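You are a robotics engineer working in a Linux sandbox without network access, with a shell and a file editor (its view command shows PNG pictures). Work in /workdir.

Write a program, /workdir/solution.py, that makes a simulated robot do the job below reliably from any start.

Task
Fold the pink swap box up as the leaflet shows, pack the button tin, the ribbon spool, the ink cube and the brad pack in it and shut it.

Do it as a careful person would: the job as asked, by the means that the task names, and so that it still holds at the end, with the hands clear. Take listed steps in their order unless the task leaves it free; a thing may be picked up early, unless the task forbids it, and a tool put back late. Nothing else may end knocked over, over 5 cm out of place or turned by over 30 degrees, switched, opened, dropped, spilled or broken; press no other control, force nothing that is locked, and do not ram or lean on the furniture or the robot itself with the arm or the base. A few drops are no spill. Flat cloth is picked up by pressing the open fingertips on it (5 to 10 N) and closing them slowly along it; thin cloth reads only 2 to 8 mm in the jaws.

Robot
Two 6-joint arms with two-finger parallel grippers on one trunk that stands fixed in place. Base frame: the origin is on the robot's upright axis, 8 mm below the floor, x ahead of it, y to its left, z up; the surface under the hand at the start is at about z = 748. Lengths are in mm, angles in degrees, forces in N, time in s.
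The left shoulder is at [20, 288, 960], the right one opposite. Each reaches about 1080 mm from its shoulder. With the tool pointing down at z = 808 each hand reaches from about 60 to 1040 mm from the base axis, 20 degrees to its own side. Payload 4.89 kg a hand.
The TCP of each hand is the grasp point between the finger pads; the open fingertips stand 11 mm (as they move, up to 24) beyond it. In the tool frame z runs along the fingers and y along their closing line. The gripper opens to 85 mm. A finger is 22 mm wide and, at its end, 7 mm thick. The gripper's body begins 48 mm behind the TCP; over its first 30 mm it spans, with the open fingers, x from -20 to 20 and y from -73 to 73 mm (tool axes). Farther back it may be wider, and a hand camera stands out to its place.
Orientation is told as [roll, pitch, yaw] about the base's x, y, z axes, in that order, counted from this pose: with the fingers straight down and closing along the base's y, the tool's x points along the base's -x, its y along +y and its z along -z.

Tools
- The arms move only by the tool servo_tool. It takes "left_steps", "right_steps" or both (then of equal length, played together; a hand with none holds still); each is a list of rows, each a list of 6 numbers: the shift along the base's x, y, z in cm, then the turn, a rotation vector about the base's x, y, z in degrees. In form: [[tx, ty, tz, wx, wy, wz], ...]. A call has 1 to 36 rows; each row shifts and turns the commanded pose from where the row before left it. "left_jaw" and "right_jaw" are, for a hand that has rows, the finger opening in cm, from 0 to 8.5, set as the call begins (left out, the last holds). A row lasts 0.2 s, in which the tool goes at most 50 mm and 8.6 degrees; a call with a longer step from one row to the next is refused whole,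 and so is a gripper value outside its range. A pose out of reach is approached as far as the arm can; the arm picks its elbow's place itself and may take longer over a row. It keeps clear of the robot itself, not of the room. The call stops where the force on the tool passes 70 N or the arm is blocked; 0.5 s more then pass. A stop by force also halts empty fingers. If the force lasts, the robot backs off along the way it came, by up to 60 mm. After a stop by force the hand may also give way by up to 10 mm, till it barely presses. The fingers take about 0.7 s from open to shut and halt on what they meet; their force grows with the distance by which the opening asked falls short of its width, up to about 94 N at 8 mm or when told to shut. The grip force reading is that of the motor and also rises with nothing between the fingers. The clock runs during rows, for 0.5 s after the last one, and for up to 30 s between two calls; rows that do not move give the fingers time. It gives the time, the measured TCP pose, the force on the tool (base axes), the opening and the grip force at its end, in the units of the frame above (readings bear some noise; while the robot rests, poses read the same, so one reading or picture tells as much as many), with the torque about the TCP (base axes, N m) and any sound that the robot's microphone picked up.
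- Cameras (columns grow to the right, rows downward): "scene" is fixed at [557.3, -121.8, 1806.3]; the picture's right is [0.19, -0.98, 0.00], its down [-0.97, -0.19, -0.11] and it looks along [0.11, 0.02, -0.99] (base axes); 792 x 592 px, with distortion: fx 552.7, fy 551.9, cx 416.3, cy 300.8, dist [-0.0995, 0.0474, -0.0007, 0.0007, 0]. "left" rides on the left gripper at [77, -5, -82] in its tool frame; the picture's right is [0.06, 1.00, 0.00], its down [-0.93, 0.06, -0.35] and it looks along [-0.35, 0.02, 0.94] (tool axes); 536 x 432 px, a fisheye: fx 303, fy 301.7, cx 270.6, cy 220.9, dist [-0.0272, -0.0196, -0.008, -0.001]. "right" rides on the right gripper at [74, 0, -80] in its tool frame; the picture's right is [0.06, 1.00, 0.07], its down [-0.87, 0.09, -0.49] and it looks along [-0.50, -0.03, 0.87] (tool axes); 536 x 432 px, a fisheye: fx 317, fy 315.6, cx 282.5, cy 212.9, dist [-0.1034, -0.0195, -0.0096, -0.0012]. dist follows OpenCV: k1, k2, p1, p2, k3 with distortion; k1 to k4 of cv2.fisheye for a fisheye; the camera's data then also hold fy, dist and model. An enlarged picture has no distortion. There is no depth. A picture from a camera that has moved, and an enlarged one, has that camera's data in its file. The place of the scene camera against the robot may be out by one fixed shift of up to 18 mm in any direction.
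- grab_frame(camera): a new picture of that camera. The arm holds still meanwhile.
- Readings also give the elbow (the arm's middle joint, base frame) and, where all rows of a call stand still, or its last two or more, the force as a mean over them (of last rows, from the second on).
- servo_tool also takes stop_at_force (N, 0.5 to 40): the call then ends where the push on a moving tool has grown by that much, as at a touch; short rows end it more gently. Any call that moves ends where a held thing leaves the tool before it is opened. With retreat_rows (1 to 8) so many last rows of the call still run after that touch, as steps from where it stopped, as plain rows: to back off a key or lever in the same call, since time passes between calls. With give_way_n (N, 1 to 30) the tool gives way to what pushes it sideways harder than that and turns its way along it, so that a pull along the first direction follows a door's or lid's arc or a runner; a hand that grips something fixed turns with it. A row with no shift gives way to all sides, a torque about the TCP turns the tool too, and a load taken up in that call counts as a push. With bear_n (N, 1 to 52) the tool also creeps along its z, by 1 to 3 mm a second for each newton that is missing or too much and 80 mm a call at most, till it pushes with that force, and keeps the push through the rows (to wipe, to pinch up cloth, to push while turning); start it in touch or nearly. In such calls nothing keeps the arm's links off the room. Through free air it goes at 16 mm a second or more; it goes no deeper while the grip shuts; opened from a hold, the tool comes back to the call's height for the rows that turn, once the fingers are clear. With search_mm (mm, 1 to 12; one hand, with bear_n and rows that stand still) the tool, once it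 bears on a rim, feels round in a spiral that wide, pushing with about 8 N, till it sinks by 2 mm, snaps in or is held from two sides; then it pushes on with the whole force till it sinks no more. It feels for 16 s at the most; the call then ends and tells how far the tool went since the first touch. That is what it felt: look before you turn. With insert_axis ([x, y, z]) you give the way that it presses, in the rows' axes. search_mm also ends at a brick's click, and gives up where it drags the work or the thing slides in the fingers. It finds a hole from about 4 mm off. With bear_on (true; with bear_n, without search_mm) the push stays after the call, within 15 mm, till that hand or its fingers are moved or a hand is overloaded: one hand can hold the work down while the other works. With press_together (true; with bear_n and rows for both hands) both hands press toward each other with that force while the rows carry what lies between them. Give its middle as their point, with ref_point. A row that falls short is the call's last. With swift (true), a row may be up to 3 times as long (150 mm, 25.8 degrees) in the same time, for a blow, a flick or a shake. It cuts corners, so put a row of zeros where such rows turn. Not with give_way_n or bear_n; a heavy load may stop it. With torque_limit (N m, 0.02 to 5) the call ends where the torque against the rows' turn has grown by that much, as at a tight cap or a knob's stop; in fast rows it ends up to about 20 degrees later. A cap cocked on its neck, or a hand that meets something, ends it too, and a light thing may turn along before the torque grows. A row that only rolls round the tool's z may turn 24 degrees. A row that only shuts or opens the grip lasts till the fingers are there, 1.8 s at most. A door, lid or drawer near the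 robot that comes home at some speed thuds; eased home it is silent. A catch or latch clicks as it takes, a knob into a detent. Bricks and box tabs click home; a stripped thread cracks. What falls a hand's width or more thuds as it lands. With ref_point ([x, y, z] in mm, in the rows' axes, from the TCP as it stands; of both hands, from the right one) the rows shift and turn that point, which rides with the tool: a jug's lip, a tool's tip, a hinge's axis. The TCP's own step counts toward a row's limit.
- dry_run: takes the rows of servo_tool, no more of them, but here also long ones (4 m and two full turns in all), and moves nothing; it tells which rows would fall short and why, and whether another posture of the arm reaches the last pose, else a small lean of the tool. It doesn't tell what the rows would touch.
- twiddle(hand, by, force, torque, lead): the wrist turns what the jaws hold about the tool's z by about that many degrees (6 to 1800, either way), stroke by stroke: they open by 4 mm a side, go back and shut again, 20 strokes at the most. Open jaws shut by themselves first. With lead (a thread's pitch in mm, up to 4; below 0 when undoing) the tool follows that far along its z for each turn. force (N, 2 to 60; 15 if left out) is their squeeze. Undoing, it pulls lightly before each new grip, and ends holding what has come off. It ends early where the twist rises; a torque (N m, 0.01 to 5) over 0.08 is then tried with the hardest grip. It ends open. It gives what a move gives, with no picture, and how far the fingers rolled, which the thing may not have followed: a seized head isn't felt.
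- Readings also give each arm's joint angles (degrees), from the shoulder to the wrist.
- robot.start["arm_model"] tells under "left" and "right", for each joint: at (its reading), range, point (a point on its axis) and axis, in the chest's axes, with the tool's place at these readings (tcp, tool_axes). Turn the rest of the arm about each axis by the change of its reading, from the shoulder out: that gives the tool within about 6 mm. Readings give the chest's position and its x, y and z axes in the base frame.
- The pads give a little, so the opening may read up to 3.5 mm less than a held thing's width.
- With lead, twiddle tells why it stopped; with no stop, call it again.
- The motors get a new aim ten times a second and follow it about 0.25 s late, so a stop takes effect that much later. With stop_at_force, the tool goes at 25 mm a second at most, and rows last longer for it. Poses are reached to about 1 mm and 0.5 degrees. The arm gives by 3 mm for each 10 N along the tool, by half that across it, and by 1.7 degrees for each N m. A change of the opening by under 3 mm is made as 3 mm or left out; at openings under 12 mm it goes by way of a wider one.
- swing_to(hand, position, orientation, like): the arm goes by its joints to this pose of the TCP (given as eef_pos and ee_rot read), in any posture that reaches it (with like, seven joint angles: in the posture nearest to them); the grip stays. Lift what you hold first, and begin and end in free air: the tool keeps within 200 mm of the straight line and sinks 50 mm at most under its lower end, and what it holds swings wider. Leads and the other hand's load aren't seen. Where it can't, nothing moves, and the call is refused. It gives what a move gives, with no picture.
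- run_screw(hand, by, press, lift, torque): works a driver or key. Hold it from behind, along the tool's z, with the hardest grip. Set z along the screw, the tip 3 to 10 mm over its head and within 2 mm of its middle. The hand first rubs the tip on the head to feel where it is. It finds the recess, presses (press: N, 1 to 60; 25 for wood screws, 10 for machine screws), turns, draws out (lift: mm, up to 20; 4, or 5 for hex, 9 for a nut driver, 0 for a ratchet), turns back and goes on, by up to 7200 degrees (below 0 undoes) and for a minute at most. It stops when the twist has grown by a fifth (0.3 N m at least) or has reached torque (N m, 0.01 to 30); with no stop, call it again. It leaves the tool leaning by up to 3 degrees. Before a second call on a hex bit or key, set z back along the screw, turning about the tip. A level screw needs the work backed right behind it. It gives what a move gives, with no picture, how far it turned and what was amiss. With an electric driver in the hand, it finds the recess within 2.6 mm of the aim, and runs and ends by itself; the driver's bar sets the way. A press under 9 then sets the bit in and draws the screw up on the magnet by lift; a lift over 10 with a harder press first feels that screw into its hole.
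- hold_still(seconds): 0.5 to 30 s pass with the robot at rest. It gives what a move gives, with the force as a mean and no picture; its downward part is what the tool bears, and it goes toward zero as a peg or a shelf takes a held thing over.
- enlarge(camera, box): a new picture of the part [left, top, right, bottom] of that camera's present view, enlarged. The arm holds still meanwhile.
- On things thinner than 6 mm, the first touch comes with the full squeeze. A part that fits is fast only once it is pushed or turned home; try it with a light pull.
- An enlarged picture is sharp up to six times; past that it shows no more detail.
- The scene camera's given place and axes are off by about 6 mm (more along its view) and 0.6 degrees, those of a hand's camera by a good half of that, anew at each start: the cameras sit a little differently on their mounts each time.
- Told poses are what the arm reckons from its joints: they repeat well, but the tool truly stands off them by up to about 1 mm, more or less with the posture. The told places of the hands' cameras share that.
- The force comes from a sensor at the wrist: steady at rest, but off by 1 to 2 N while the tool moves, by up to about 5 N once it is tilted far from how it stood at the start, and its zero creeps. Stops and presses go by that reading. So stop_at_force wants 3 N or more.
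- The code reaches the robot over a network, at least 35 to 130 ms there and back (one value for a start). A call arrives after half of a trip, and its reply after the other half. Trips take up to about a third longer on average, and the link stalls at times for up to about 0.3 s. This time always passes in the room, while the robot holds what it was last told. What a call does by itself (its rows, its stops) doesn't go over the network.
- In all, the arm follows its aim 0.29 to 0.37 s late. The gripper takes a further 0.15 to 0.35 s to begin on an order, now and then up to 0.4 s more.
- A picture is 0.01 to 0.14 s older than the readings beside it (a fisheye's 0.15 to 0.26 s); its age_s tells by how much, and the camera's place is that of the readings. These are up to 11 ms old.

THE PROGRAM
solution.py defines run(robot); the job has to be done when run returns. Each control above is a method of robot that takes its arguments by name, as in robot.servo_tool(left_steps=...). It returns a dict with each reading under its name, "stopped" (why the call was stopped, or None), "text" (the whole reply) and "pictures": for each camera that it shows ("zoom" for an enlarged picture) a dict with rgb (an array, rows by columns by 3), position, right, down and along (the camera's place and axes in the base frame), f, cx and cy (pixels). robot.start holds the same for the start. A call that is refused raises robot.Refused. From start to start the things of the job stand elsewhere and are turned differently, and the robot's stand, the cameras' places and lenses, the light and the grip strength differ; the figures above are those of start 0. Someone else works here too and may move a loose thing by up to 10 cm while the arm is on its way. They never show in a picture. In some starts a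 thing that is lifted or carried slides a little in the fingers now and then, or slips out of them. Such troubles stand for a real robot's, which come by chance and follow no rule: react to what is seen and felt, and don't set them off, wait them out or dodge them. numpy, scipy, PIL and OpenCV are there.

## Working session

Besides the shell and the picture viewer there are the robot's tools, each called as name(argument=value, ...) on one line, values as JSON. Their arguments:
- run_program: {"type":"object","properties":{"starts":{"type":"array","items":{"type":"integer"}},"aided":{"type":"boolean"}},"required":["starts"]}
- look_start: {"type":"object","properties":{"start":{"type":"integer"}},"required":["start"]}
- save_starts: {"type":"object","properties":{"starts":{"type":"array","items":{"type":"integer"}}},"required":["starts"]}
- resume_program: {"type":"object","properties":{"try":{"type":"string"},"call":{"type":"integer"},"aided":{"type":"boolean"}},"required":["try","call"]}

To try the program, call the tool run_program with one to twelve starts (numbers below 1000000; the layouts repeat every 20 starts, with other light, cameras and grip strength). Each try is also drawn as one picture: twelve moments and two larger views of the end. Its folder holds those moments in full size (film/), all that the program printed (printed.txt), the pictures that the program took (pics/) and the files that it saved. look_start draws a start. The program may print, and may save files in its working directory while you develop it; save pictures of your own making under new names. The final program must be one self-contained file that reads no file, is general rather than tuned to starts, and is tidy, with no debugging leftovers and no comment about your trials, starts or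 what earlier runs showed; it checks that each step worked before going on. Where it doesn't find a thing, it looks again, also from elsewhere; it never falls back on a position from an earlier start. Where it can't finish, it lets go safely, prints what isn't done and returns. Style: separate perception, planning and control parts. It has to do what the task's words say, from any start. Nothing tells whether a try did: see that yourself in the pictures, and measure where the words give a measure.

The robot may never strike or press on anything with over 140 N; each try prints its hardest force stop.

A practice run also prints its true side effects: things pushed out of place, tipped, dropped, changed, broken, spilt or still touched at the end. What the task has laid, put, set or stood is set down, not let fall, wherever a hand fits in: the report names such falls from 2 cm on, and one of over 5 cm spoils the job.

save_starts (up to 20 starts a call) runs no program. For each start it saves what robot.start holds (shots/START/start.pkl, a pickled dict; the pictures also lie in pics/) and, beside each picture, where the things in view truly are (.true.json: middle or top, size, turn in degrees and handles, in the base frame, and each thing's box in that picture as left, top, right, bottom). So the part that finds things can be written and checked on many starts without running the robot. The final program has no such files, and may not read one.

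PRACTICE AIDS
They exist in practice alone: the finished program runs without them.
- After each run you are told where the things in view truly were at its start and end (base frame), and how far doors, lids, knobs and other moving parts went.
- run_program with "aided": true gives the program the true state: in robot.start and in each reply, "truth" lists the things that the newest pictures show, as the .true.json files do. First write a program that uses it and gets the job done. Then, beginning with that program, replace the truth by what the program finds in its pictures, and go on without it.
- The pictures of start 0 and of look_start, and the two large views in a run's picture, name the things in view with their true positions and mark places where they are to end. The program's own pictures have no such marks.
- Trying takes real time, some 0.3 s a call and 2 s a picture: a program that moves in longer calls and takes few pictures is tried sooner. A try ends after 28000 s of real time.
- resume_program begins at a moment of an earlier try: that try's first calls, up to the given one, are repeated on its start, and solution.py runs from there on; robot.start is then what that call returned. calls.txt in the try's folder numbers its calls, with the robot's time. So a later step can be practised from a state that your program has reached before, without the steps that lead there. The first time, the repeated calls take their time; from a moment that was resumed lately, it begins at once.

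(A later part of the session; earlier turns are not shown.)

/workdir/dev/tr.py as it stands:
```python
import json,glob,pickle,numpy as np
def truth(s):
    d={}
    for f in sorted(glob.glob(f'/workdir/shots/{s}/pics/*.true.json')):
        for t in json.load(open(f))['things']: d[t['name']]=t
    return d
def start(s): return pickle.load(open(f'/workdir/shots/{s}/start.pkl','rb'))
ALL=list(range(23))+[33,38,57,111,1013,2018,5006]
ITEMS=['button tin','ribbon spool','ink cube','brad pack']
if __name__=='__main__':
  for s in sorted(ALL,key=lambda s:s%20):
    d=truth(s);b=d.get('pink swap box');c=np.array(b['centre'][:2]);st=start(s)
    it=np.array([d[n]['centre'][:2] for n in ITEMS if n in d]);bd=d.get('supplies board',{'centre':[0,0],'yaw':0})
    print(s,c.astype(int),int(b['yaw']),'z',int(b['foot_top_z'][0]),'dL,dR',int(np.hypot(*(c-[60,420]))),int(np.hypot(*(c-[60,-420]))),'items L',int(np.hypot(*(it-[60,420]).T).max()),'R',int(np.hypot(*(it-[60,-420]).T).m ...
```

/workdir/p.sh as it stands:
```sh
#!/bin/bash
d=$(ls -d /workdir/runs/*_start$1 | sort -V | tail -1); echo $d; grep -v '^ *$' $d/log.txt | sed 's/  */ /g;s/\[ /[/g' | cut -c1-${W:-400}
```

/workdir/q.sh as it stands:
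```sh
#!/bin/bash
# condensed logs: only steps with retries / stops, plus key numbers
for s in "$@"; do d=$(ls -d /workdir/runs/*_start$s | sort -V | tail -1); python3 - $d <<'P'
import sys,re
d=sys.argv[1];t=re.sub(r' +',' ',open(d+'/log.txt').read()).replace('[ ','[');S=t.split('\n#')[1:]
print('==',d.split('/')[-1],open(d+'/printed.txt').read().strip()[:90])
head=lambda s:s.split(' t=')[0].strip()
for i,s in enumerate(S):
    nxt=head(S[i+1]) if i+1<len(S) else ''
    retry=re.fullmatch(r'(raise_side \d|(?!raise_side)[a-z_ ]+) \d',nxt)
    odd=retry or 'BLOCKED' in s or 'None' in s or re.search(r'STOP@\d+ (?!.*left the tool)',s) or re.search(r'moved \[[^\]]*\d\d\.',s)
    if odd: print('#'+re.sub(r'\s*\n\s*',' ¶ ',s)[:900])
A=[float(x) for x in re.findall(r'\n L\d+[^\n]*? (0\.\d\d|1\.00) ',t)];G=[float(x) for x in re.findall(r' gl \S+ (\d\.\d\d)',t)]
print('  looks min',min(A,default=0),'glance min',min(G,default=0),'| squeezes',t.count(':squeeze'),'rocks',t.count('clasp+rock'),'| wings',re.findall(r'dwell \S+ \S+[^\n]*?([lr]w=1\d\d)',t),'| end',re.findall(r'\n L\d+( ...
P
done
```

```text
truly, parts that move: pink swap box right side turns from 90 (shut) to 0 (open) degrees: 0 at the start, 0 to 158.2 on the way, 90 at the end; pink swap box right front ear turns from 90 (shut) to 0 (open) degrees: -0 at the start, -69.9 to 147.7 on the way, 89.6 at the end; pink swap box right back ear turns from 90 (shut) to 0 (open) degrees: 0 at the start, -69.8 to 148.9 on the way, 89.5 at the end; pink swap box front wall turns from 90 (shut) to 0 (open) degrees: -0 at the start, -0 to 90.5 on the way, 89.5 at the end; pink swap box wall top turns from 90 (shut) to 0 (open) degrees: -0 at the start, -0 to 98.4 on the way, 93.9 at the end; pink swap box back wall turns from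 90 (shut) to 0 (open) degrees: -0 at the start, -0.3 to 90.5 on the way, 87.7 at the end; pink swap box inner wall turns from 90 (shut) to 0 (open) degrees: -0 at the start, -0 to 107.6 on the way, 85.3 at the end; pink swap box left side turns from 90 (shut) to 0 (open) degrees: 0 at the start, 0 to 158.9 on the way, 90.7 at the end
The box is folded, packed and shut.

start 65: the program ran to its end; ended at 658 s after 381 calls; force stops 0; side effects: none; picture: runs/074_start65/film.png
truly, at the start (base frame, mm): pink swap box middle [506.0, -50.0, 750.0], turned -35.0 degrees; button tin middle [501.0, -291.0, 765.0], turned -13.0 degrees; pink swap box inside top [507.0, -49.0, 752.0], turned -35.0 degrees; ribbon spool middle [617.0, -351.0, 764.0], turned 139.0 degrees; ink cube middle [584.0, -260.0, 764.0], turned -81.0 degrees; brad pack middle [546.0, -365.0, 763.0], turned 142.0 degrees; pink swap box back wall middle [566.0, 38.0, 750.0], turned to -0.0 degrees (shut 90.0, open 0.0); pink swap box lid middle [624.0, 121.0, 750.0], turned to 0.0 degrees (shut 90.0, open 0.0); pink swap box left back ear middle [470.0, 104.0, 750.0], turned to 0.0 degrees (shut 90.0, open 0.0); pink swap box left lid wing middle [539.0, 184.0, 750.0], turned to 0.0 degrees (shut 90.0, open 0.0); pink swap box right back ear middle [662.0, -29.0, 750.0], turned to 0.0 degrees (shut 90.0, open 0.0); pink swap box left side middle [410.0, 16.0, 750.0], turned to 0.0 degrees (shut 90.0, open 0.0); pink swap box right lid wing middle [713.0, 63.0, 750.0], turned to 0.0 degrees (shut 90.0, open 0.0); pink swap box lid flap middle [679.0, 201.0, 750.0], turned to 0.0 degrees (shut 90.0, open 0.0); pink swap box right side middle [602.0, -117.0, 750.0], turned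 to 0.0 degrees (shut 90.0, open 0.0); supplies board middle [570.0, -330.0, 752.0], turned 109.0 degrees
truly, at the end (base frame, mm): pink swap box middle [528.0, -33.0, 750.0], turned -23.0 degrees; button tin middle [491.0, -46.0, 762.0], turned -6.0 degrees; pink swap box inside top [529.0, -32.0, 752.0], turned -23.0 degrees; ribbon spool middle [513.0, 13.0, 761.0], turned 146.0 degrees; ink cube middle [574.0, -231.0, 762.0], turned -69.0 degrees; brad pack middle [546.0, -365.0, 763.0], turned 142.0 degrees; pink swap box left lid wing middle [521.0, 169.0, 826.0], turned to 97.4 degrees (shut 90.0, open 0.0); pink swap box lid flap middle [625.0, 199.0, 873.0], turned to 62.0 degrees (shut 90.0, open 0.0); pink swap box wall top middle [498.0, -106.0, 800.0], turned to 88.6 degrees (shut 90.0, open 0.0); pink swap box left back ear middle [500.0, 64.0, 775.0], turned to 88.5 degrees (shut 90.0, open 0.0); pink swap box lid middle [602.0, 144.0, 808.0], turned to 19.8 degrees (shut 90.0, open 0.0); pink swap box front wall middle [497.0, -109.0, 775.0], turned to 89.4 degrees (shut 90.0, open 0.0); pink swap box inner wall middle [499.0, -102.0, 776.0], turned to 90.6 degrees (shut 90.0, open 0.0); pink swap box left side middle [444.0, 2.0, 775.0], turned to 90.0 degrees (shut 90.0, open 0.0); pink swap box back wall middle [569.0, 65.0, 757.0], turned to 15.8 degrees (shut 90.0, open 0.0); pink swap box right lid wing middle [677.0, 104.0, 826.0], turned to 97.1 degrees (shut 90.0, open 0.0)
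truly, parts that move: pink swap box back wall turns from 90 (shut) to 0 (open) degrees: -0 at the start, -0.3 to 85.1 on the way, 15.8 at the end; pink swap box lid turns from 90 (shut) to 0 (open) degrees: 0 at the start, 0 to 57.6 on the way, 19.8 at the end; pink swap box left back ear turns from 90 (shut) to 0 (open) degrees: 0 at the start, -68.2 to 152 on the way, 88.5 at the end; pink swap box left lid wing turns from 90 (shut) to 0 (open) degrees: 0 at the start, 0 to 166.3 on the way, 97.4 at the end; pink swap box right back ear turns from 90 (shut) to 0 (open) degrees: 0 at the start, -71 to 150.2 on the way, 87.6 at the end; pink swap box left side turns from 90 (shut) to 0 (open) degrees: 0 at the start, 0 to 157.7 on the way, 90 at the end; pink swap box right lid wing turns from 90 (shut) to 0 (open) degrees: 0 at the start, 0 to 165.9 on the way, 97.1 at the end; pink swap box lid flap turns from 90 (shut) to 0 (open) degrees: 0 at the start, -1.2 to 114.1 on the way, 62 at the end
Stopped: the ink cube is no longer where it was. Not done: pack the ink cube; pack the brad pack; shut the box.

start 47: the program ran to its end; ended at 667 s after 355 calls; force stops 0; side effects: none; picture: runs/074_start47/film.png
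truly, at the start (base frame, mm): pink swap box middle [679.0, -21.0, 731.0], turned -33.0 degrees; button tin middle [634.0, -370.0, 745.0], turned -161.0 degrees; pink swap box inside top [680.0, -19.0, 733.0], turned -33.0 degrees; ribbon spool middle [752.0, -381.0, 745.0], turned -21.0 degrees; ink cube middle [744.0, -321.0, 745.0], turned -60.0 degrees; brad pack middle [690.0, -459.0, 745.0], turned -147.0 degrees; pink swap box left side middle [582.0, 43.0, 731.0], turned to 0.0 degrees (shut 90.0, open 0.0); pink swap box left back ear middle [640.0, 132.0, 731.0], turned to 0.0 degrees (shut 90.0, open 0.0); pink swap box left front ear middle [523.0, -47.0, 731.0], turned to -0.0 degrees (shut 90.0, open 0.0); pink swap box back wall middle [738.0, 69.0, 731.0], turned to -0.0 degrees (shut 90.0, open 0.0); pink swap box left lid wing middle [707.0, 214.0, 731.0], turned to 0.0 degrees (shut 90.0, open 0.0); pink swap box front wall middle [621.0, -110.0, 731.0], turned to -0.0 degrees (shut 90.0, open 0.0); pink swap box wall top middle [605.0, -134.0, 731.0], turned to -0.0 degrees (shut 90.0, open 0.0); supplies board middle [716.0, -378.0, 733.0], turned 118.0 degrees; pink swap box inner wall middle [590.0, -157.0, 731.0], turned to -0.0 degrees (shut 90.0, open 0.0); pink swap box lid middle [794.0, 153.0, 731.0], turned to 0.0 degrees (shut 90.0, open 0.0)
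truly, at the end (base frame, mm): pink swap box middle [696.0, -21.0, 731.0], turned -22.0 degrees; button tin middle [660.0, -33.0, 742.0], turned -154.0 degrees; pink swap box inside top [696.0, -20.0, 733.0], turned -22.0 degrees; ribbon spool middle [681.0, 25.0, 742.0], turned -44.0 degrees; ink cube middle [718.0, -62.0, 743.0], turned -22.0 degrees; brad pack middle [743.0, -1.0, 742.0], turned -112.0 degrees; pink swap box wall top middle [666.0, -94.0, 782.0], turned to 86.6 degrees (shut 90.0, open 0.0); pink swap box left front ear middle [609.0, -71.0, 757.0], turned to 89.6 degrees (shut 90.0, open 0.0); pink swap box left back ear middle [667.0, 75.0, 756.0], turned to 89.5 degrees (shut 90.0, open 0.0); pink swap box front wall middle [665.0, -97.0, 757.0], turned to 89.4 degrees (shut 90.0, open 0.0); pink swap box left lid wing middle [620.0, 14.0, 759.0], turned to 99.6 degrees (shut 90.0, open 0.0); pink swap box left side middle [611.0, 13.0, 757.0], turned to 90.0 degrees (shut 90.0, open 0.0); pink swap box inner wall middle [668.0, -91.0, 757.0], turned to 92.6 degrees (shut 90.0, open 0.0); pink swap box lid flap middle [669.0, -86.0, 754.0], turned to 84.9 degrees (shut 90.0, open 0.0); pink swap box lid middle [698.0, -15.0, 778.0], turned to 94.8 degrees (shut 90.0, open 0.0); pink swap box back wall middle [727.0, 55.0, 757.0], turned to 87.7 degrees (shut 90.0, open 0.0)
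truly, parts that move: pink swap box left side turns from 90 (shut) to 0 (open) degrees: 0 at the start, 0 to 158 on the way, 90 at the end; pink swap box left back ear turns from 90 (shut) to 0 (open) degrees: 0 at the start, -69.4 to 149.8 on the way, 89.5 at the end; pink swap box left front ear turns from 90 (shut) to 0 (open) degrees: -0 at the start, -69.4 to 147.8 on the way, 89.6 at the end; pink swap box back wall turns from 90 (shut) to 0 (open) degrees: -0 at the start, -0.3 to 90.5 on the way, 87.7 at the end; pink swap box left lid wing turns from 90 (shut) to 0 (open) degrees: 0 at the start, 0 to 170.7 on the way, 99.6 at the end; pink swap box front wall turns from 90 (shut) to 0 (open) degrees: -0 at the start, -0 to 90.5 on the way, 89.4 at the end; pink swap box wall top turns from 90 (shut) to 0 (open) degrees: -0 at the start, -0 to 98.4 on the way, 86.6 at the end; pink swap box inner wall turns from 90 (shut) to 0 (open) degrees: -0 at the start, -0 to 118 on the way, 92.6 at the end
The box is folded, packed and shut.

start 48: the program ran to its end; ended at 591 s after 329 calls; force stops 0; side effects: none; picture: runs/074_start48/film.png
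truly, at the start (base frame, mm): pink swap box middle [593.0, -113.0, 751.0], turned -109.0 degrees; button tin middle [682.0, -403.0, 765.0], turned 18.0 degrees; pink swap box inside top [595.0, -114.0, 752.0], turned -109.0 degrees; ribbon spool middle [644.0, -327.0, 765.0], turned -37.0 degrees; ink cube middle [577.0, -334.0, 765.0], turned 96.0 degrees; brad pack middle [583.0, -442.0, 763.0], turned 3.0 degrees; pink swap box left front ear middle [529.0, 32.0, 751.0], turned to -0.0 degrees (shut 90.0, open 0.0); pink swap box left side middle [631.0, -3.0, 751.0], turned to 0.0 degrees (shut 90.0, open 0.0); pink swap box front wall middle [492.0, -79.0, 751.0], turned to -0.0 degrees (shut 90.0, open 0.0); pink swap box wall top middle [465.0, -69.0, 751.0], turned to -0.0 degrees (shut 90.0, open 0.0); pink swap box inner wall middle [439.0, -60.0, 751.0], turned to -0.0 degrees (shut 90.0, open 0.0); pink swap box left back ear middle [731.0, -38.0, 751.0], turned to 0.0 degrees (shut 90.0, open 0.0); pink swap box back wall middle [694.0, -148.0, 751.0], turned to -0.0 degrees (shut 90.0, open 0.0); pink swap box right front ear middle [453.0, -188.0, 751.0], turned to -0.0 degrees (shut 90.0, open 0.0); pink swap box right side middle [555.0, -224.0, 751.0], turned to 0.0 degrees (shut 90.0, open 0.0); supplies board middle [630.0, -384.0, 752.0], turned 93.0 degrees
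truly, at the end (base frame, mm): pink swap box middle [580.0, -103.0, 751.0], turned -106.0 degrees; button tin middle [682.0, -403.0, 765.0], turned 18.0 degrees; pink swap box inside top [582.0, -104.0, 752.0], turned -106.0 degrees; ribbon spool middle [644.0, -327.0, 765.0], turned -37.0 degrees; ink cube middle [577.0, -334.0, 765.0], turned 96.0 degrees; brad pack middle [583.0, -442.0, 763.0], turned 3.0 degrees; pink swap box wall top middle [505.0, -81.0, 801.0], turned to 91.5 degrees (shut 90.0, open 0.0); pink swap box right front ear middle [487.0, -141.0, 776.0], turned to 89.6 degrees (shut 90.0, open 0.0); pink swap box right side middle [554.0, -192.0, 776.0], turned to 89.3 degrees (shut 90.0, open 0.0); pink swap box front wall middle [501.0, -80.0, 776.0], turned to 89.4 degrees (shut 90.0, open 0.0); pink swap box left side middle [606.0, -16.0, 776.0], turned to 90.5 degrees (shut 90.0, open 0.0); pink swap box inner wall middle [508.0, -82.0, 776.0], turned to 87.7 degrees (shut 90.0, open 0.0); pink swap box right back ear middle [641.0, -188.0, 776.0], turned to 80.7 degrees (shut 90.0, open 0.0); pink swap box left back ear middle [674.0, -65.0, 775.0], turned to 87.5 degrees (shut 90.0, open 0.0); supplies board middle [630.0, -384.0, 752.0], turned 93.0 degrees; pink swap box back wall middle [682.0, -134.0, 751.0], turned to 1.7 degrees (shut 90.0, open 0.0)
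truly, parts that move: pink swap box left front ear turns from 90 (shut) to 0 (open) degrees: -0 at the start, -73.1 to 149 on the way, 89.6 at the end; pink swap box left side turns from 90 (shut) to 0 (open) degrees: 0 at the start, 0 to 159.2 on the way, 90.5 at the end; pink swap box front wall turns from 90 (shut) to 0 (open) degrees: -0 at the start, -0 to 90.5 on the way, 89.4 at the end; pink swap box wall top turns from 90 (shut) to 0 (open) degrees: -0 at the start, -0 to 98.5 on the way, 91.5 at the end; pink swap box inner wall turns from 90 (shut) to 0 (open) degrees: -0 at the start, -0 to 111.8 on the way, 87.7 at the end; pink swap box left back ear turns from 90 (shut) to 0 (open) degrees: 0 at the start, -73 to 150.6 on the way, 87.5 at the end; pink swap box back wall turns from 90 (shut) to 0 (open) degrees: -0 at the start, -2.4 to 1.7 on the way, 1.7 at the end; pink swap box right front ear turns from 90 (shut) to 0 (open) degrees: -0 at the start, -72.6 to 149.8 on the way, 89.6 at the end
Stopped: it did not come out right. Not done: raise the back wall; fold the lid's wings and flap; pack the button tin; pack the ribbon spool; pack the ink cube; pack the brad pack; shut the box.

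start 49: the program ran to its end; ended at 652 s after 374 calls; force stops 0; side effects: none; picture: runs/074_start49/film.png
truly, at the start (base frame, mm): pink swap box middle [544.0, 93.0, 747.0], turned -70.0 degrees; button tin middle [441.0, -205.0, 761.0], turned 14.0 degrees; pink swap box inside top [545.0, 94.0, 748.0], turned -70.0 degrees; ribbon spool middle [474.0, -332.0, 761.0], turned 78.0 degrees; ink cube middle [434.0, -261.0, 761.0], turned -11.0 degrees; brad pack middle [524.0, -224.0, 760.0], turned -120.0 degrees; pink swap box back wall middle [644.0, 129.0, 747.0], turned to -0.0 degrees (shut 90.0, open 0.0); supplies board middle [471.0, -258.0, 748.0], turned -120.0 degrees; pink swap box right back ear middle [683.0, 19.0, 747.0], turned to 0.0 degrees (shut 90.0, open 0.0); pink swap box left back ear middle [605.0, 238.0, 747.0], turned to 0.0 degrees (shut 90.0, open 0.0); pink swap box lid middle [740.0, 163.0, 747.0], turned to 0.0 degrees (shut 90.0, open 0.0); pink swap box right side middle [583.0, -17.0, 747.0], turned to 0.0 degrees (shut 90.0, open 0.0); pink swap box left side middle [505.0, 203.0, 747.0], turned to 0.0 degrees (shut 90.0, open 0.0); pink swap box right lid wing middle [779.0, 64.0, 747.0], turned to 0.0 degrees (shut 90.0, open 0.0); pink swap box left lid wing middle [707.0, 264.0, 747.0], turned to 0.0 degrees (shut 90.0, open 0.0); pink swap box front wall middle [443.0, 57.0, 747.0], turned to -0.0 degrees (shut 90.0, open 0.0)
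truly, at the end (base frame, mm): pink swap box middle [518.0, 33.0, 747.0], turned -57.0 degrees; button tin middle [480.0, 41.0, 758.0], turned -12.0 degrees; pink swap box inside top [519.0, 34.0, 748.0], turned -57.0 degrees; ribbon spool middle [533.0, 80.0, 758.0], turned 82.0 degrees; ink cube middle [513.0, -13.0, 758.0], turned -57.0 degrees; brad pack middle [570.0, 24.0, 757.0], turned -147.0 degrees; pink swap box wall top middle [451.0, -9.0, 796.0], turned to 93.6 degrees (shut 90.0, open 0.0); pink swap box right front ear middle [485.0, -61.0, 772.0], turned to 89.6 degrees (shut 90.0, open 0.0); pink swap box left side middle [469.0, 110.0, 772.0], turned to 91.0 degrees (shut 90.0, open 0.0); pink swap box left lid wing middle [476.0, 107.0, 774.0], turned to 98.3 degrees (shut 90.0, open 0.0); pink swap box front wall middle [449.0, -11.0, 772.0], turned to 89.5 degrees (shut 90.0, open 0.0); pink swap box inner wall middle [455.0, -7.0, 772.0], turned to 85.5 degrees (shut 90.0, open 0.0); pink swap box lid flap middle [458.0, -4.0, 770.0], turned to 85.0 degrees (shut 90.0, open 0.0); pink swap box left back ear middle [550.0, 129.0, 771.0], turned to 89.5 degrees (shut 90.0, open 0.0); pink swap box lid middle [524.0, 37.0, 793.0], turned to 94.7 degrees (shut 90.0, open 0.0); pink swap box right side middle [567.0, -44.0, 772.0], turned to 90.2 degrees (shut 90.0, open 0.0)
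truly, parts that move: pink swap box back wall turns from 90 (shut) to 0 (open) degrees: -0 at the start, -0.2 to 90.5 on the way, 87.7 at the end; pink swap box right back ear turns from 90 (shut) to 0 (open) degrees: 0 at the start, -71.3 to 151.2 on the way, 89.5 at the end; pink swap box left back ear turns from 90 (shut) to 0 (open) degrees: 0 at the start, -72.9 to 150.7 on the way, 89.5 at the end; pink swap box lid turns from 90 (shut) to 0 (open) degrees: 0 at the start, 0 to 94.7 on the way, 94.7 at the end; pink swap box right side turns from 90 (shut) to 0 (open) degrees: 0 at the start, 0 to 158.6 on the way, 90.2 at the end; pink swap box left side turns from 90 (shut) to 0 (open) degrees: 0 at the start, 0 to 159.1 on the way, 91 at the end; pink swap box right lid wing turns from 90 (shut) to 0 (open) degrees: 0 at the start, 0 to 168.3 on the way, 98.1 at the end; pink swap box left lid wing turns from 90 (shut) to 0 (open) degrees: 0 at the start, 0 to 168.1 on the way, 98.3 at the end
The box is folded, packed and shut.

start 56: the program ran to its end; ended at 665 s after 385 calls; force stops 0; side effects: none; picture: runs/074_start56/film.png
truly, at the start (base frame, mm): pink swap box middle [544.0, -21.0, 746.0], turned 28.0 degrees; button tin middle [603.0, -308.0, 760.0], turned 95.0 degrees; pink swap box inside top [544.0, -20.0, 747.0], turned 28.0 degrees; ribbon spool middle [573.0, -399.0, 760.0], turned 170.0 degrees; ink cube middle [519.0, -333.0, 759.0], turned 42.0 degrees; brad pack middle [638.0, -360.0, 758.0], turned -157.0 degrees; supplies board middle [598.0, -340.0, 747.0], turned -145.0 degrees; pink swap box back wall middle [493.0, 73.0, 746.0], turned to -0.0 degrees (shut 90.0, open 0.0); pink swap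 box right side middle [647.0, 34.0, 746.0], turned to -0.0 degrees (shut 90.0, open 0.0); pink swap box right back ear middle [596.0, 128.0, 746.0], turned to 0.0 degrees (shut 90.0, open 0.0); pink swap box front wall middle [595.0, -115.0, 746.0], turned to -0.0 degrees (shut 90.0, open 0.0); pink swap box left side middle [442.0, -77.0, 746.0], turned to 0.0 degrees (shut 90.0, open 0.0); pink swap box right front ear middle [698.0, -60.0, 746.0], turned to -0.0 degrees (shut 90.0, open 0.0); pink swap box left back ear middle [391.0, 16.0, 746.0], turned to 0.0 degrees (shut 90.0, open 0.0); pink swap box wall top middle [609.0, -140.0, 746.0], turned to -0.0 degrees (shut 90.0, open 0.0); pink swap box lid middle [445.0, 162.0, 746.0], turned to -0.0 degrees (shut 90.0, open 0.0)
truly, at the end (base frame, mm): pink swap box middle [607.0, -37.0, 746.0], turned -48.0 degrees; button tin middle [567.0, -33.0, 757.0], turned 167.0 degrees; pink swap box inside top [608.0, -35.0, 747.0], turned -48.0 degrees; ribbon spool middle [614.0, 12.0, 758.0], turned -177.0 degrees; ink cube middle [607.0, -82.0, 756.0], turned 42.0 degrees; brad pack middle [658.0, -38.0, 756.0], turned -138.0 degrees; pink swap box wall top middle [548.0, -89.0, 796.0], turned to 91.5 degrees (shut 90.0, open 0.0); pink swap box left lid wing middle [553.0, 29.0, 773.0], turned to 96.6 degrees (shut 90.0, open 0.0); pink swap box left side middle [545.0, 31.0, 771.0], turned to 90.2 degrees (shut 90.0, open 0.0); pink swap box front wall middle [546.0, -91.0, 771.0], turned to 89.4 degrees (shut 90.0, open 0.0); pink swap box inner wall middle [551.0, -87.0, 771.0], turned to 87.7 degrees (shut 90.0, open 0.0); pink swap box lid flap middle [555.0, -84.0, 769.0], turned to 85.1 degrees (shut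 90.0, open 0.0); pink swap box left back ear middle [622.0, 63.0, 771.0], turned to 89.5 degrees (shut 90.0, open 0.0); pink swap box left front ear middle [507.0, -43.0, 771.0], turned to 89.6 degrees (shut 90.0, open 0.0); pink swap box lid middle [612.0, -32.0, 793.0], turned to 94.6 degrees (shut 90.0, open 0.0); pink swap box back wall middle [668.0, 19.0, 771.0], turned to 87.7 degrees (shut 90.0, open 0.0)
truly, parts that move: pink swap box back wall turns from 90 (shut) to 0 (open) degrees: -0 at the start, -0.8 to 90.5 on the way, 87.7 at the end; pink swap box right side turns from 90 (shut) to 0 (open) degrees: -0 at the start, -0 to 158.5 on the way, 90.3 at the end; pink swap box right back ear turns from 90 (shut) to 0 (open) degrees: 0 at the start, -70.7 to 148 on the way, 89.5 at the end; pink swap box front wall turns from 90 (shut) to 0 (open) degrees: -0 at the start, -0 to 90.5 on the way, 89.4 at the end; pink swap box left side turns from 90 (shut) to 0 (open) degrees: 0 at the start, 0 to 157.8 on the way, 90.2 at the end; pink swap box right front ear turns from 90 (shut) to 0 (open) degrees: -0 at the start, -70.8 to 148.9 on the way, 89.6 at the end; pink swap box left back ear turns from 90 (shut) to 0 (open) degrees: 0 at the start, -68.5 to 150.6 on the way, 89.5 at the end; pink swap box wall top turns from 90 (shut) to 0 (open) degrees: -0 at the start, -0 to 98.5 on the way, 91.5 at the end
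The box is folded, packed and shut.

start 77: the program ran to its end; ended at 680 s after 374 calls; force stops 0; side effects: none; picture: runs/074_start77/film.png
truly, at the start (base frame, mm): pink swap box middle [692.0, 353.0, 732.0], turned -30.0 degrees; button tin middle [935.0, 162.0, 746.0], turned 81.0 degrees; pink swap box inside top [693.0, 354.0, 733.0], turned -30.0 degrees; ribbon spool middle [813.0, 159.0, 746.0], turned -156.0 degrees; ink cube middle [865.0, 202.0, 745.0], turned -155.0 degrees; brad pack middle [885.0, 105.0, 745.0], turned 69.0 degrees; pink swap box left side middle [591.0, 411.0, 732.0], turned to 0.0 degrees (shut 90.0, open 0.0); pink swap box left front ear middle [537.0, 318.0, 732.0], turned to -0.0 degrees (shut 90.0, open 0.0); pink swap box left back ear middle [644.0, 503.0, 732.0], turned to 0.0 degrees (shut 90.0, open 0.0); pink swap box front wall middle [639.0, 260.0, 732.0], turned to -0.0 degrees (shut 90.0, open 0.0); pink swap box wall top middle [625.0, 236.0, 732.0], turned to -0.0 degrees (shut 90.0, open 0.0); pink swap box inner wall middle [611.0, 211.0, 732.0], turned to -0.0 degrees (shut 90.0, open 0.0); pink swap box back wall middle [745.0, 445.0, 732.0], turned to -0.0 degrees (shut 90.0, open 0.0); pink swap box left lid wing middle [706.0, 589.0, 732.0], turned to 0.0 degrees (shut 90.0, open 0.0); pink swap box lid middle [796.0, 533.0, 732.0], turned to 0.0 degrees (shut 90.0, open 0.0); pink swap box right side middle [793.0, 294.0, 732.0], turned to 0.0 degrees (shut 90.0, open 0.0)
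truly, at the end (base frame, mm): pink swap box middle [638.0, 315.0, 732.0], turned -32.0 degrees; button tin middle [601.0, 310.0, 743.0], turned 80.0 degrees; pink swap box inside top [639.0, 316.0, 733.0], turned -32.0 degrees; ribbon spool middle [631.0, 363.0, 743.0], turned -157.0 degrees; ink cube middle [653.0, 272.0, 742.0], turned -120.0 degrees; brad pack middle [687.0, 331.0, 743.0], turned 59.0 degrees; pink swap box wall top middle [597.0, 248.0, 782.0], turned to 92.1 degrees (shut 90.0, open 0.0); pink swap box left side middle [561.0, 362.0, 757.0], turned to 91.4 degrees (shut 90.0, open 0.0); pink swap box left lid wing middle [568.0, 363.0, 760.0], turned to 96.3 degrees (shut 90.0, open 0.0); pink swap box front wall middle [595.0, 245.0, 757.0], turned to 89.4 degrees (shut 90.0, open 0.0); pink swap box right front ear middle [650.0, 215.0, 756.0], turned to 89.6 degrees (shut 90.0, open 0.0); pink swap box inner wall middle [599.0, 251.0, 757.0], turned to 87.1 degrees (shut 90.0, open 0.0); pink swap box lid flap middle [601.0, 255.0, 755.0], turned to 85.3 degrees (shut 90.0, open 0.0); pink swap box lid middle [642.0, 321.0, 779.0], turned to 94.4 degrees (shut 90.0, open 0.0); pink swap box left back ear middle [626.0, 414.0, 756.0], turned to 89.5 degrees (shut 90.0, open 0.0); pink swap box right lid wing middle [712.0, 274.0, 760.0], turned to 97.6 degrees (shut 90.0, open 0.0)
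truly, parts that move: pink swap box left side turns from 90 (shut) to 0 (open) degrees: 0 at the start, 0 to 158.5 on the way, 91.4 at the end; pink swap box left front ear turns from 90 (shut) to 0 (open) degrees: -0 at the start, -70.9 to 149.9 on the way, 89.6 at the end; pink swap box left back ear turns from 90 (shut) to 0 (open) degrees: 0 at the start, -70.8 to 151.2 on the way, 89.5 at the end; pink swap box front wall turns from 90 (shut) to 0 (open) degrees: -0 at the start, -0 to 90.5 on the way, 89.4 at the end; pink swap box wall top turns from 90 (shut) to 0 (open) degrees: -0 at the start, -1 to 98.9 on the way, 92.1 at the end; pink swap box inner wall turns from 90 (shut) to 0 (open) degrees: -0 at the start, -1.6 to 114.6 on the way, 87.1 at the end; pink swap box back wall turns from 90 (shut) to 0 (open) degrees: -0 at the start, -0.3 to 90.5 on the way, 87.6 at the end; pink swap box left lid wing turns from 90 (shut) to 0 (open) degrees: 0 at the start, 0 to 165.1 on the way, 96.3 at the end
The box is folded, packed and shut.

start 78: the program ran to its end; ended at 649 s after 367 calls; force stops 0; side effects: none; picture: runs/074_start78/film.png
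truly, at the start (base frame, mm): pink swap box middle [780.0, 248.0, 733.0], turned 151.0 degrees; button tin middle [872.0, -94.0, 748.0], turned -65.0 degrees; pink swap box inside top [779.0, 246.0, 735.0], turned 151.0 degrees; ribbon spool middle [911.0, -198.0, 748.0], turned 164.0 degrees; ink cube middle [844.0, -146.0, 748.0], turned -33.0 degrees; brad pack middle [969.0, -108.0, 747.0], turned -52.0 degrees; pink swap box right back ear middle [626.0, 210.0, 733.0], turned to 0.0 degrees (shut 90.0, open 0.0); pink swap box right side middle [677.0, 304.0, 733.0], turned to 0.0 degrees (shut 90.0, open 0.0); pink swap box right lid wing middle [585.0, 113.0, 733.0], turned to 0.0 degrees (shut 90.0, open 0.0); pink swap box back wall middle [728.0, 154.0, 733.0], turned to -0.0 degrees (shut 90.0, open 0.0); pink swap box right front ear middle [729.0, 398.0, 733.0], turned to -0.0 degrees (shut 90.0, open 0.0); pink swap box lid middle [679.0, 65.0, 733.0], turned to 0.0 degrees (shut 90.0, open 0.0); pink swap box lid flap middle [633.0, -20.0, 733.0], turned to 0.0 degrees (shut 90.0, open 0.0); pink swap box front wall middle [831.0, 341.0, 733.0], turned to -0.0 degrees (shut 90.0, open 0.0); pink swap box wall top middle [845.0, 366.0, 733.0], turned to -0.0 degrees (shut 90.0, open 0.0); pink swap box left back ear middle [831.0, 98.0, 733.0], turned to 0.0 degrees (shut 90.0, open 0.0)
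truly, at the end (base frame, mm): pink swap box middle [710.0, 82.0, 733.0], turned 166.0 degrees; button tin middle [747.0, 101.0, 744.0], turned -50.0 degrees; pink swap box inside top [710.0, 80.0, 735.0], turned 166.0 degrees; ribbon spool middle [729.0, 38.0, 745.0], turned 153.0 degrees; ink cube middle [679.0, 115.0, 744.0], turned -15.0 degrees; brad pack middle [664.0, 56.0, 744.0], turned -105.0 degrees; pink swap box right back ear middle [629.0, 21.0, 758.0], turned to 89.5 degrees (shut 90.0, open 0.0); pink swap box right side middle [622.0, 104.0, 759.0], turned to 90.4 degrees (shut 90.0, open 0.0); pink swap box right lid wing middle [626.0, 98.0, 761.0], turned to 94.6 degrees (shut 90.0, open 0.0); pink swap box back wall middle [690.0, 2.0, 759.0], turned to 87.6 degrees (shut 90.0, open 0.0); pink swap box wall top middle [730.0, 158.0, 784.0], turned to 89.4 degrees (shut 90.0, open 0.0); pink swap box lid middle [708.0, 75.0, 781.0], turned to 94.4 degrees (shut 90.0, open 0.0); pink swap box front wall middle [730.0, 161.0, 759.0], turned to 89.4 degrees (shut 90.0, open 0.0); pink swap box inner wall middle [729.0, 154.0, 759.0], turned to 89.8 degrees (shut 90.0, open 0.0); pink swap box lid flap middle [728.0, 150.0, 757.0], turned to 85.3 degrees (shut 90.0, open 0.0); pink swap box left back ear middle [752.0, -10.0, 758.0], turned to 89.5 degrees (shut 90.0, open 0.0)
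truly, parts that move: pink swap box right back ear turns from 90 (shut) to 0 (open) degrees: 0 at the start, -69.9 to 148.8 on the way, 89.5 at the end; pink swap box right side turns from 90 (shut) to 0 (open) degrees: 0 at the start, 0 to 158.2 on the way, 90.4 at the end; pink swap box right lid wing turns from 90 (shut) to 0 (open) degrees: 0 at the start, 0 to 162.5 on the way, 94.6 at the end; pink swap box back wall turns from 90 (shut) to 0 (open) degrees: -0 at the start, -0.4 to 90.5 on the way, 87.6 at the end; pink swap box right front ear turns from 90 (shut) to 0 (open) degrees: -0 at the start, -69.9 to 149 on the way, 89.6 at the end; pink swap box lid turns from 90 (shut) to 0 (open) degrees: 0 at the start, -0.5 to 94.4 on the way, 94.4 at the end; pink swap box lid flap turns from 90 (shut) to 0 (open) degrees: 0 at the start, -1.1 to 116.3 on the way, 85.3 at the end; pink swap box front wall turns from 90 (shut) to 0 (open) degrees: -0 at the start, -0 to 90.5 on the way, 89.4 at the end
The box is folded, packed and shut.

start 59: the program ran to its end; ended at 674 s after 363 calls; force stops 0; side effects: none; picture: runs/074_start59/film.png
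truly, at the start (base frame, mm): pink swap box middle [649.0, -106.0, 739.0], turned -126.0 degrees; button tin middle [628.0, -379.0, 753.0], turned -168.0 degrees; pink swap box inside top [650.0, -107.0, 740.0], turned -126.0 degrees; ribbon spool middle [592.0, -507.0, 754.0], turned 149.0 degrees; ink cube middle [546.0, -399.0, 753.0], turned -147.0 degrees; brad pack middle [689.0, -419.0, 752.0], turned 103.0 degrees; pink swap box wall top middle [540.0, -27.0, 739.0], turned to -0.0 degrees (shut 90.0, open 0.0); pink swap box front wall middle [563.0, -43.0, 739.0], turned to -0.0 degrees (shut 90.0, open 0.0); pink swap box inner wall middle [517.0, -11.0, 739.0], turned to -0.0 degrees (shut 90.0, open 0.0); pink swap box left front ear middle [630.0, 51.0, 739.0], turned to -0.0 degrees (shut 90.0, open 0.0); supplies board middle [624.0, -423.0, 740.0], turned -156.0 degrees; pink swap box right front ear middle [494.0, -137.0, 739.0], turned to -0.0 degrees (shut 90.0, open 0.0); pink swap box left side middle [717.0, -12.0, 739.0], turned to 0.0 degrees (shut 90.0, open 0.0); pink swap box right side middle [581.0, -201.0, 739.0], turned to 0.0 degrees (shut 90.0, open 0.0); pink swap box back wall middle [736.0, -169.0, 739.0], turned to -0.0 degrees (shut 90.0, open 0.0); pink swap box left back ear middle [803.0, -74.0, 739.0], turned to 0.0 degrees (shut 90.0, open 0.0)
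truly, at the end (base frame, mm): pink swap box middle [601.0, -78.0, 739.0], turned -126.0 degrees; button tin middle [595.0, -37.0, 750.0], turned -173.0 degrees; pink swap box inside top [602.0, -79.0, 740.0], turned -126.0 degrees; ribbon spool middle [646.0, -76.0, 751.0], turned 143.0 degrees; ink cube middle [555.0, -90.0, 750.0], turned -126.0 degrees; brad pack middle [608.0, -129.0, 749.0], turned 143.0 degrees; pink swap box wall top middle [537.0, -32.0, 789.0], turned to 89.2 degrees (shut 90.0, open 0.0); pink swap box right side middle [547.0, -152.0, 764.0], turned to 90.6 degrees (shut 90.0, open 0.0); pink swap box right lid wing middle [555.0, -149.0, 767.0], turned to 97.5 degrees (shut 90.0, open 0.0); pink swap box front wall middle [534.0, -30.0, 764.0], turned to 89.4 degrees (shut 90.0, open 0.0); pink swap box inner wall middle [540.0, -34.0, 764.0], turned to 90.0 degrees (shut 90.0, open 0.0); pink swap box lid flap middle [544.0, -37.0, 763.0], turned to 85.3 degrees (shut 90.0, open 0.0); pink swap box lid middle [606.0, -82.0, 786.0], turned to 94.4 degrees (shut 90.0, open 0.0); pink swap box right back ear middle [627.0, -175.0, 763.0], turned to 89.5 degrees (shut 90.0, open 0.0); pink swap box left lid wing middle [654.0, -12.0, 767.0], turned to 96.9 degrees (shut 90.0, open 0.0); pink swap box left side middle [654.0, -4.0, 764.0], turned to 90.1 degrees (shut 90.0, open 0.0)
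truly, parts that move: pink swap box wall top turns from 90 (shut) to 0 (open) degrees: -0 at the start, -0 to 98.3 on the way, 89.2 at the end; pink swap box front wall turns from 90 (shut) to 0 (open) degrees: -0 at the start, -0 to 90.5 on the way, 89.4 at the end; pink swap box inner wall turns from 90 (shut) to 0 (open) degrees: -0 at the start, -0 to 115.6 on the way, 90 at the end; pink swap box left front ear turns from 90 (shut) to 0 (open) degrees: -0 at the start, -72.5 to 148 on the way, 89.6 at the end; pink swap box right front ear turns from 90 (shut) to 0 (open) degrees: -0 at the start, -76 to 148.4 on the way, 89.6 at the end; pink swap box left side turns from 90 (shut) to 0 (open) degrees: 0 at the start, 0 to 159 on the way, 90.1 at the end; pink swap box right side turns from 90 (shut) to 0 (open) degrees: 0 at the start, 0 to 160.1 on the way, 90.6 at the end; pink swap box back wall turns from 90 (shut) to 0 (open) degrees: -0 at the start, -1 to 90.5 on the way, 87.6 at the end
The box is folded, packed and shut.
```

```bash
cd /workdir && ./q.sh 65 48
```

```text
== 074_start65 Stopped: the ink cube is no longer where it was. Not done: pack the ink cube; pack the bra
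# get_ready t=0 c0 press r 15N I1 bra [1. -4. -1.8] I2 ink [1.5 -2.5 -0.9] I3 rib [0. -2.] I4 but None I5 but None I6 but None I7 but None I8 but None I9 but None I10 but [-1. -0.] ¶ L11 0.96 ¶ 
# raise_side 0 t=28 c23 gl 0.4 0.97 press r 32N feel 0.0mm 4.1N feel -0.9mm 6.2N dwell 1N 30N l: [0 0 0] ¶ L12 0.96 ¶ 
# pack ink cube t=591 c319 I34 ink [-0.1 1. -0. ] lower False 0.6mm g36.5/0N g33.2/0N g32.9/23N ¶ STOP@328 stopped in row 5 (right hand): the held thing left the tool; the commanded pose is now the measured one [] ¶ gl 0.4 0.87 g29.6/0N BLOCKED the thing slipped out of the fingers ¶ L35 0.89 ¶ 
# pack ink cube 1 t=612 c337 I36 ink [0.1 -0.1 -2.6] I37 ink None BLOCKED the ink cube is no longer where it was ¶ L38 0.89 ¶ 
# pack ink cube 2 t=624 c348 I39 ink [-0.2 -0.2 -5.1] I40 ink None BLOCKED the ink cube is no longer where it was ¶ L41 0.90 ¶ 
# pack ink cube 3 t=635 c359 I42 ink [-0.1 -0.2 -2.6] I43 ink None BLOCKED the ink cube is no longer where it was ¶ L44 0.89 ¶ 
# pack ink cube 4 t=646 c370 I45 ink [-0.1 -0.2 -2.6] I46 ink None BLOCKED the ink cube is no longer where it was ¶ L47 0.89 ¶ real 828.279589176178 ¶ 
  looks min 0.76 glance min 0.73 | squeezes 1 rocks 1 | wings ['lw=166', 'rw=166'] | end  0.89 
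== 074_start48 Stopped: it did not come out right. Not done: raise the back wall; fold the lid's wings an
# raise_front t=279 c152 gl 0.4 0.78 press r 35N feel 0.0mm -0.2N feel -2.0mm 8.5N dwell 0N 33N wt=10 l: [0 0 -1] ¶ L15 0.94 wt=6(-4) iw=2 ¶ 
# lock_front t=353 c195 gl 0.8 0.86 press r 21N l:near+roll+turn [-2 -1 8] t0 fw=79 wt=81 iw=11 l:clasp+rock [-1 -5 13] t0 fw=65 wt=96 iw=10 l:clasp+rock [-1 -5 16] t0 fw=64 wt=97 iw=10 l:clasp+rock [-2 -8 18] t0 fw=62 wt=98 iw=9 ¶ STOP@210 stopped in row 3 (left hand): the held thing left the tool; the commanded pose is now the measured one [] ¶ l:open+leave [0 0 0] t0 fw=48 wt=48 iw=2 BLOCKED the tabs wedge on the base ¶ L17 moved [19. -6. 1.] 0.90 fw=48 wt=40(-8) iw=11(+10) ls=84 lfe=85 rfe=89 rbe=81 ¶ 
# raise_back t=438 c243 room [-45. 0.] gl 0.8 0.80 l: [-1 0 0] ¶ L19 0.97 wt=90 iw=90 rs=90 lfe=90 ¶ gl 0.5 0.76 press l 31N feel 0.0mm 2.2N feel -1.3mm 6.1N dwell 31N 1N r: [0 0 -1] ¶ L20 0.89 l=8 ¶ 
# raise_back 1 t=483 c273 gl 1.0 0.76 press l 33N dwell 33N 1N r: [0 -1 -1] ¶ L21 0.90 ¶ 
# raise_back 2 t=510 c287 gl 1.5 0.79 press l 31N dwell 32N 0N r: [0 0 0] ¶ L22 0.90 ¶ 
# raise_back 3 t=536 c301 gl 1.8 0.79 press l 33N dwell 33N 1N r: [0 0 0] ¶ L23 0.90 ¶ 
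  looks min 0.89 glance min 0.76 | squeezes 1 rocks 4 | wings [] | end  0.90 
```

```bash
cd /workdir && ./q.sh 60 41 44 47 49 56 77 78 59 | cut -c1-700
```

```text
== 074_start60 The box is folded, packed and shut.
  looks min 0.81 glance min 0.76 | squeezes 1 rocks 1 | wings ['lw=168', 'rw=168'] | end  0.81 bw=86 l=94 f=65(-20) lw=128(+30)
== 074_start41 The box is folded, packed and shut.
# get_ready t=0 c0 press l 18N I1 bra [2. 0.6 0.6] I2 ink None I3 rib None I4 but None I5 ink [1.5 -3.9 0. ] I6 rib None I7 rib None I8 but [0. 0.6] I9 rib [-2. -0.4] ¶ L10 0.96 ¶ 
  looks min 0.84 glance min 0.76 | squeezes 1 rocks 1 | wings ['lw=167', 'rw=165'] | end  0.90 bw=86 l=95 f=65(-20)
== 074_start44 The box is folded, packed and shut.
# pack button tin t=510 c253 I22 but [-1.2 -0.3] lower False -0.7mm g47.2/0N g44.0/0N g41.3/0N g38.1/0N BLOCKED the fingers closed on nothing ¶ L23 0.89 wt=90(-4) iw=90(+5) ¶ 
  looks min 0.8 glance min 0.83 | squeezes 1 rocks 1 | wings ['lw=165', 'rw=168'] | end  0.88 wt=90(-4) iw=90(+5) bw=87 l=93 f=65(-20)
== 074_start47 The box is folded, packed and shut.
  looks min 0.73 glance min 0.75 | squeezes 1 rocks 1 | wings ['lw=171', 'rw=163', 'lw=100'] | end  0.84 bw=86 l=94 f=67(-18)
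== 074_start49 The box is folded, packed and shut.
# get_ready t=0 c0 press l 23N I1 bra [1.4 0.8 0.3] I2 ink [1.3 1.8 -0.3] I3 rib [0.4 1.8] I4 but None I5 but None I6 but None I7 but None I8 but None I9 but None I10 but [1.4 -1.2] ¶ L11 0.95 ¶ room [0. -30.] room [0. -30.]
  looks min 0.85 glance min 0.68 | squeezes 1 rocks 1 | wings ['lw=168', 'rw=168'] | end  0.85 wt=90(-4) iw=90(+4) bw=87 l=93 f=68(-17)
== 074_start56 The box is folded, packed and shut.
# pack button tin t=505 c276 I24 but [-1.2 3.1] lower True 12.7mm BLOCKED the fingers met something on their way down to the button tin ¶ L25 0.90 ¶ 
  looks min 0.86 glance min 0.78 | squeezes 1 rocks 1 | wings ['lw=166', 'rw=167'] | end  0.88 bw=87 l=92 f=62(-23)
== 074_start77 The box is folded, packed and shut.
  looks min 0.78 glance min 0.58 | squeezes 1 rocks 1 | wings ['lw=165', 'rw=167'] | end  0.87 bw=86 l=95 f=63(-22)
== 074_start78 The box is folded, packed and shut.
  looks min 0.76 glance min 0.73 | squeezes 1 rocks 1 | wings ['lw=162', 'rw=162'] | end  0.83 bw=86 l=94 f=64(-21)
== 074_start59 The box is folded, packed and shut.
  looks min 0.82 glance min 0.79 | squeezes 1 rocks 1 | wings ['lw=167', 'rw=167'] | end  0.85 bw=86 l=94 f=65(-20)
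```

```bash
cd /workdir && W=700 ./p.sh 48 | sed -n '/^# fold_ear/,$p'; cat dev/off.py dev/v.py
```

```text
# fold_ear left front ear t=109 c71 gl 0.1 0.93 press r 28N dwell 1N 28N lfe=149 ls=84 l: [0 -1 0] 
 L9 0.94 ls=84 lfe=89
# fold_ear left back ear t=143 c84 gl 0.3 0.93 press r 34N dwell 1N 34N lbe=150 l: [0 0 1] 
 L10 0.95 lbe=88
# fold_ear right front ear t=175 c98 gl 0.6 0.88 press r 26N dwell 1N 26N rfe=150 rs=82 l: [0 0 0] 
 L11 0.92 rs=83 rfe=89 rbe=-40
# fold_ear right back ear t=207 c111 gl 0.3 0.94 press l 33N dwell 33N 2N rbe=152 rs=86 r: [0 0 -1] 
 L12 0.93 rs=86 rbe=89
# square_side left side t=240 c125 gl 1.0 0.95 press r 30N dwell 11N 31N ls=92 l: [0 0 -1] 
 L13 0.94 ls=93
# square_side right side t=259 c138 gl 0.9 0.97 press l 31N dwell 31N 11N rs=92 r: [0 0 0] 
 L14 0.94 rs=92
# raise_front t=279 c152 gl 0.4 0.78 press r 35N feel 0.0mm -0.2N feel -2.0mm 8.5N dwell 0N 33N wt=10 l: [0 0 -1] 
 L15 0.94 wt=6(-4) iw=2
# raise_front 1 t=316 c173 gl 0.6 0.79 press r 33N feel 0.0mm -0.3N feel -4.0mm 8.3N dwell 3N 33N iw=13 wt=80 fw=81 l: [0 0 0] 
 L16 0.93 fw=43 wt=59(+16) iw=41(+37) rfe=92(+4)
# lock_front t=353 c195 gl 0.8 0.86 press r 21N l:near+roll+turn [-2 -1 8] t0 fw=79 wt=81 iw=11 l:clasp+rock [-1 -5 13] t0 fw=65 wt=96 iw=10 l:clasp+rock [-1 -5 16] t0 fw=64 wt=97 iw=10 l:clasp+rock [-2 -8 18] t0 fw=62 wt=98 iw=9 
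 STOP@210 stopped in row 3 (left hand): the held thing left the tool; the commanded pose is now the measured one []
 l:open+leave [0 0 0] t0 fw=48 wt=48 iw=2 BLOCKED the tabs wedge on the base
 L17 moved [19. -6. 1.] 0.90 fw=48 wt=40(-8) iw=11(+10) ls=84 lfe=85 rfe=89 rbe=81
# lock_front 1 t=402 c221 gl 0.5 0.81 press r 21N l:near+roll+turn [-1 4 3] t0 fw=90 wt=98 iw=29 l:clasp+rock [0 -1 6] t0 fw=90 wt=68 iw=112 l:squeeze [-1 -1 7] t0 fw=90 wt=69 iw=111 press r 30N l:ease [0 2 0] t0 fw=90 wt=91 iw=89 : click, click l:open+leave [0 0 -1] t0 fw=89 wt=92 iw=88 
 L18 0.96 fw=89 wt=93 iw=95(+7) ls=91 lfe=86(-4)
# raise_back t=438 c243 room [-45. 0.] gl 0.8 0.80 l: [-1 0 0] 
 L19 0.97 wt=90 iw=90 rs=90 lfe=90
 gl 0.5 0.76 press l 31N feel 0.0mm 2.2N feel -1.3mm 6.1N dwell 31N 1N r: [0 0 -1] 
 L20 0.89 l=8
# raise_back 1 t=483 c273 gl 1.0 0.76 press l 33N dwell 33N 1N r: [0 -1 -1] 
 L21 0.90 
# raise_back 2 t=510 c287 gl 1.5 0.79 press l 31N dwell 32N 0N r: [0 0 0] 
 L22 0.90 
# raise_back 3 t=536 c301 gl 1.8 0.79 press l 33N dwell 33N 1N r: [0 0 0] 
 L23 0.90 
# raise_back 4 t=564 c315 gl 2.1 0.79 press l 31N dwell 32N 1N r: [0 0 -1] 
 L24 0.90 
real 674.33824634552
import sys,glob,os;sys.path.insert(0,'/workdir/dev')
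for f in sorted(glob.glob('/workdir/src/*.py'))+['/workdir/dev/aid.py']: exec(compile(open(f).read(),f,'exec'))
import tr
class Fake:
    def __init__(s,st): s.start=st
def start_views(n):
    st=tr.start(n);rig=Rig(Fake(st));m={c:np.zeros(6) for c in st['pictures']}
    return [View(c,p,rig.balls(),m) for c,p in st['pictures'].items()],true_box(list(tr.truth(n).values())),rig
def tile(ims,cols,name='/workdir/dev/m.png'):
    ims=[np.clip(i,0,255).astype('uint8') for i in ims];ims=[np.dstack([i]*3) if i.ndim==2 else i for i in ims];ims+=[0*ims[0]]*(-len(ims)%cols)
    cv2.imwrite(name,np.vstack([np.hstack(ims[i:i+cols]) for i in range(0,len(ims),cols)])[...,::-1])
def load(f):
    d=pickle.load(open(f,'rb'));vs=[]
    for v in d['views']:
        w=View(v['camera'],dict(v['picture'],rgb=cv2.imdecode(v['picture']['rgb'],1)),v['balls'],d['mounts']);w.tell_pink(*(v['pink'] if v['pink'].ndim==2 else (v['pink'],v['pink']-PINKWARD/12)));vs.append(w)
    d['views']=vs;return d
def state(f,n):
    S=pickle.load(open('/workdir/runs/'+f+'.pkl','rb'));job=Job(Fake(tr.start(n)));b=job.bench
    b.box=Box(*S['place']).folded(S['folds']);b.leaflet=S['leaflet'];b.items={i[0]:Item(*i) for i in S['items']};b.board=S['outlines'][-1][0]
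    job.planner.furnish(b.box,b.leaflet,b.board,S['ground']);return job
exec(open('/workdir/dev/off.py').read())
def draw(v,b,col=(0,255,0),im=None,names=PANELS):
    im=v.picture['rgb'].copy() if im is None else im
    for n in names:
        P=carry(b.sheet(n),np.pad(along_outline(PANELS[n].outline,10),((0,0),(0,1))))
        cv2.polylines(im,[np.clip(v.project(P),-3000,3000).astype(np.int32)],True,col,1)
    return im
def getl(f):
    d=load('/workdir/runs/'+f+'_look.pkl');b=Box(*d['place']).folded(d['folds'])
    t=true_box(list(d['truth'].values()),None,b) if d['truth'] else None
    return d,b,t
def fit(im,w=480,h=390):
    s=min(w/im.shape[1],h/im.shape[0]);im=cv2.resize(im,None,fx=s,fy=s,interpolation=cv2.INTER_AREA);o=np.zeros((h,w,3),'uint8');o[:min(h,im.shape[0]),:min(w,im.shape[1])]=im[:h,:w];return o
```

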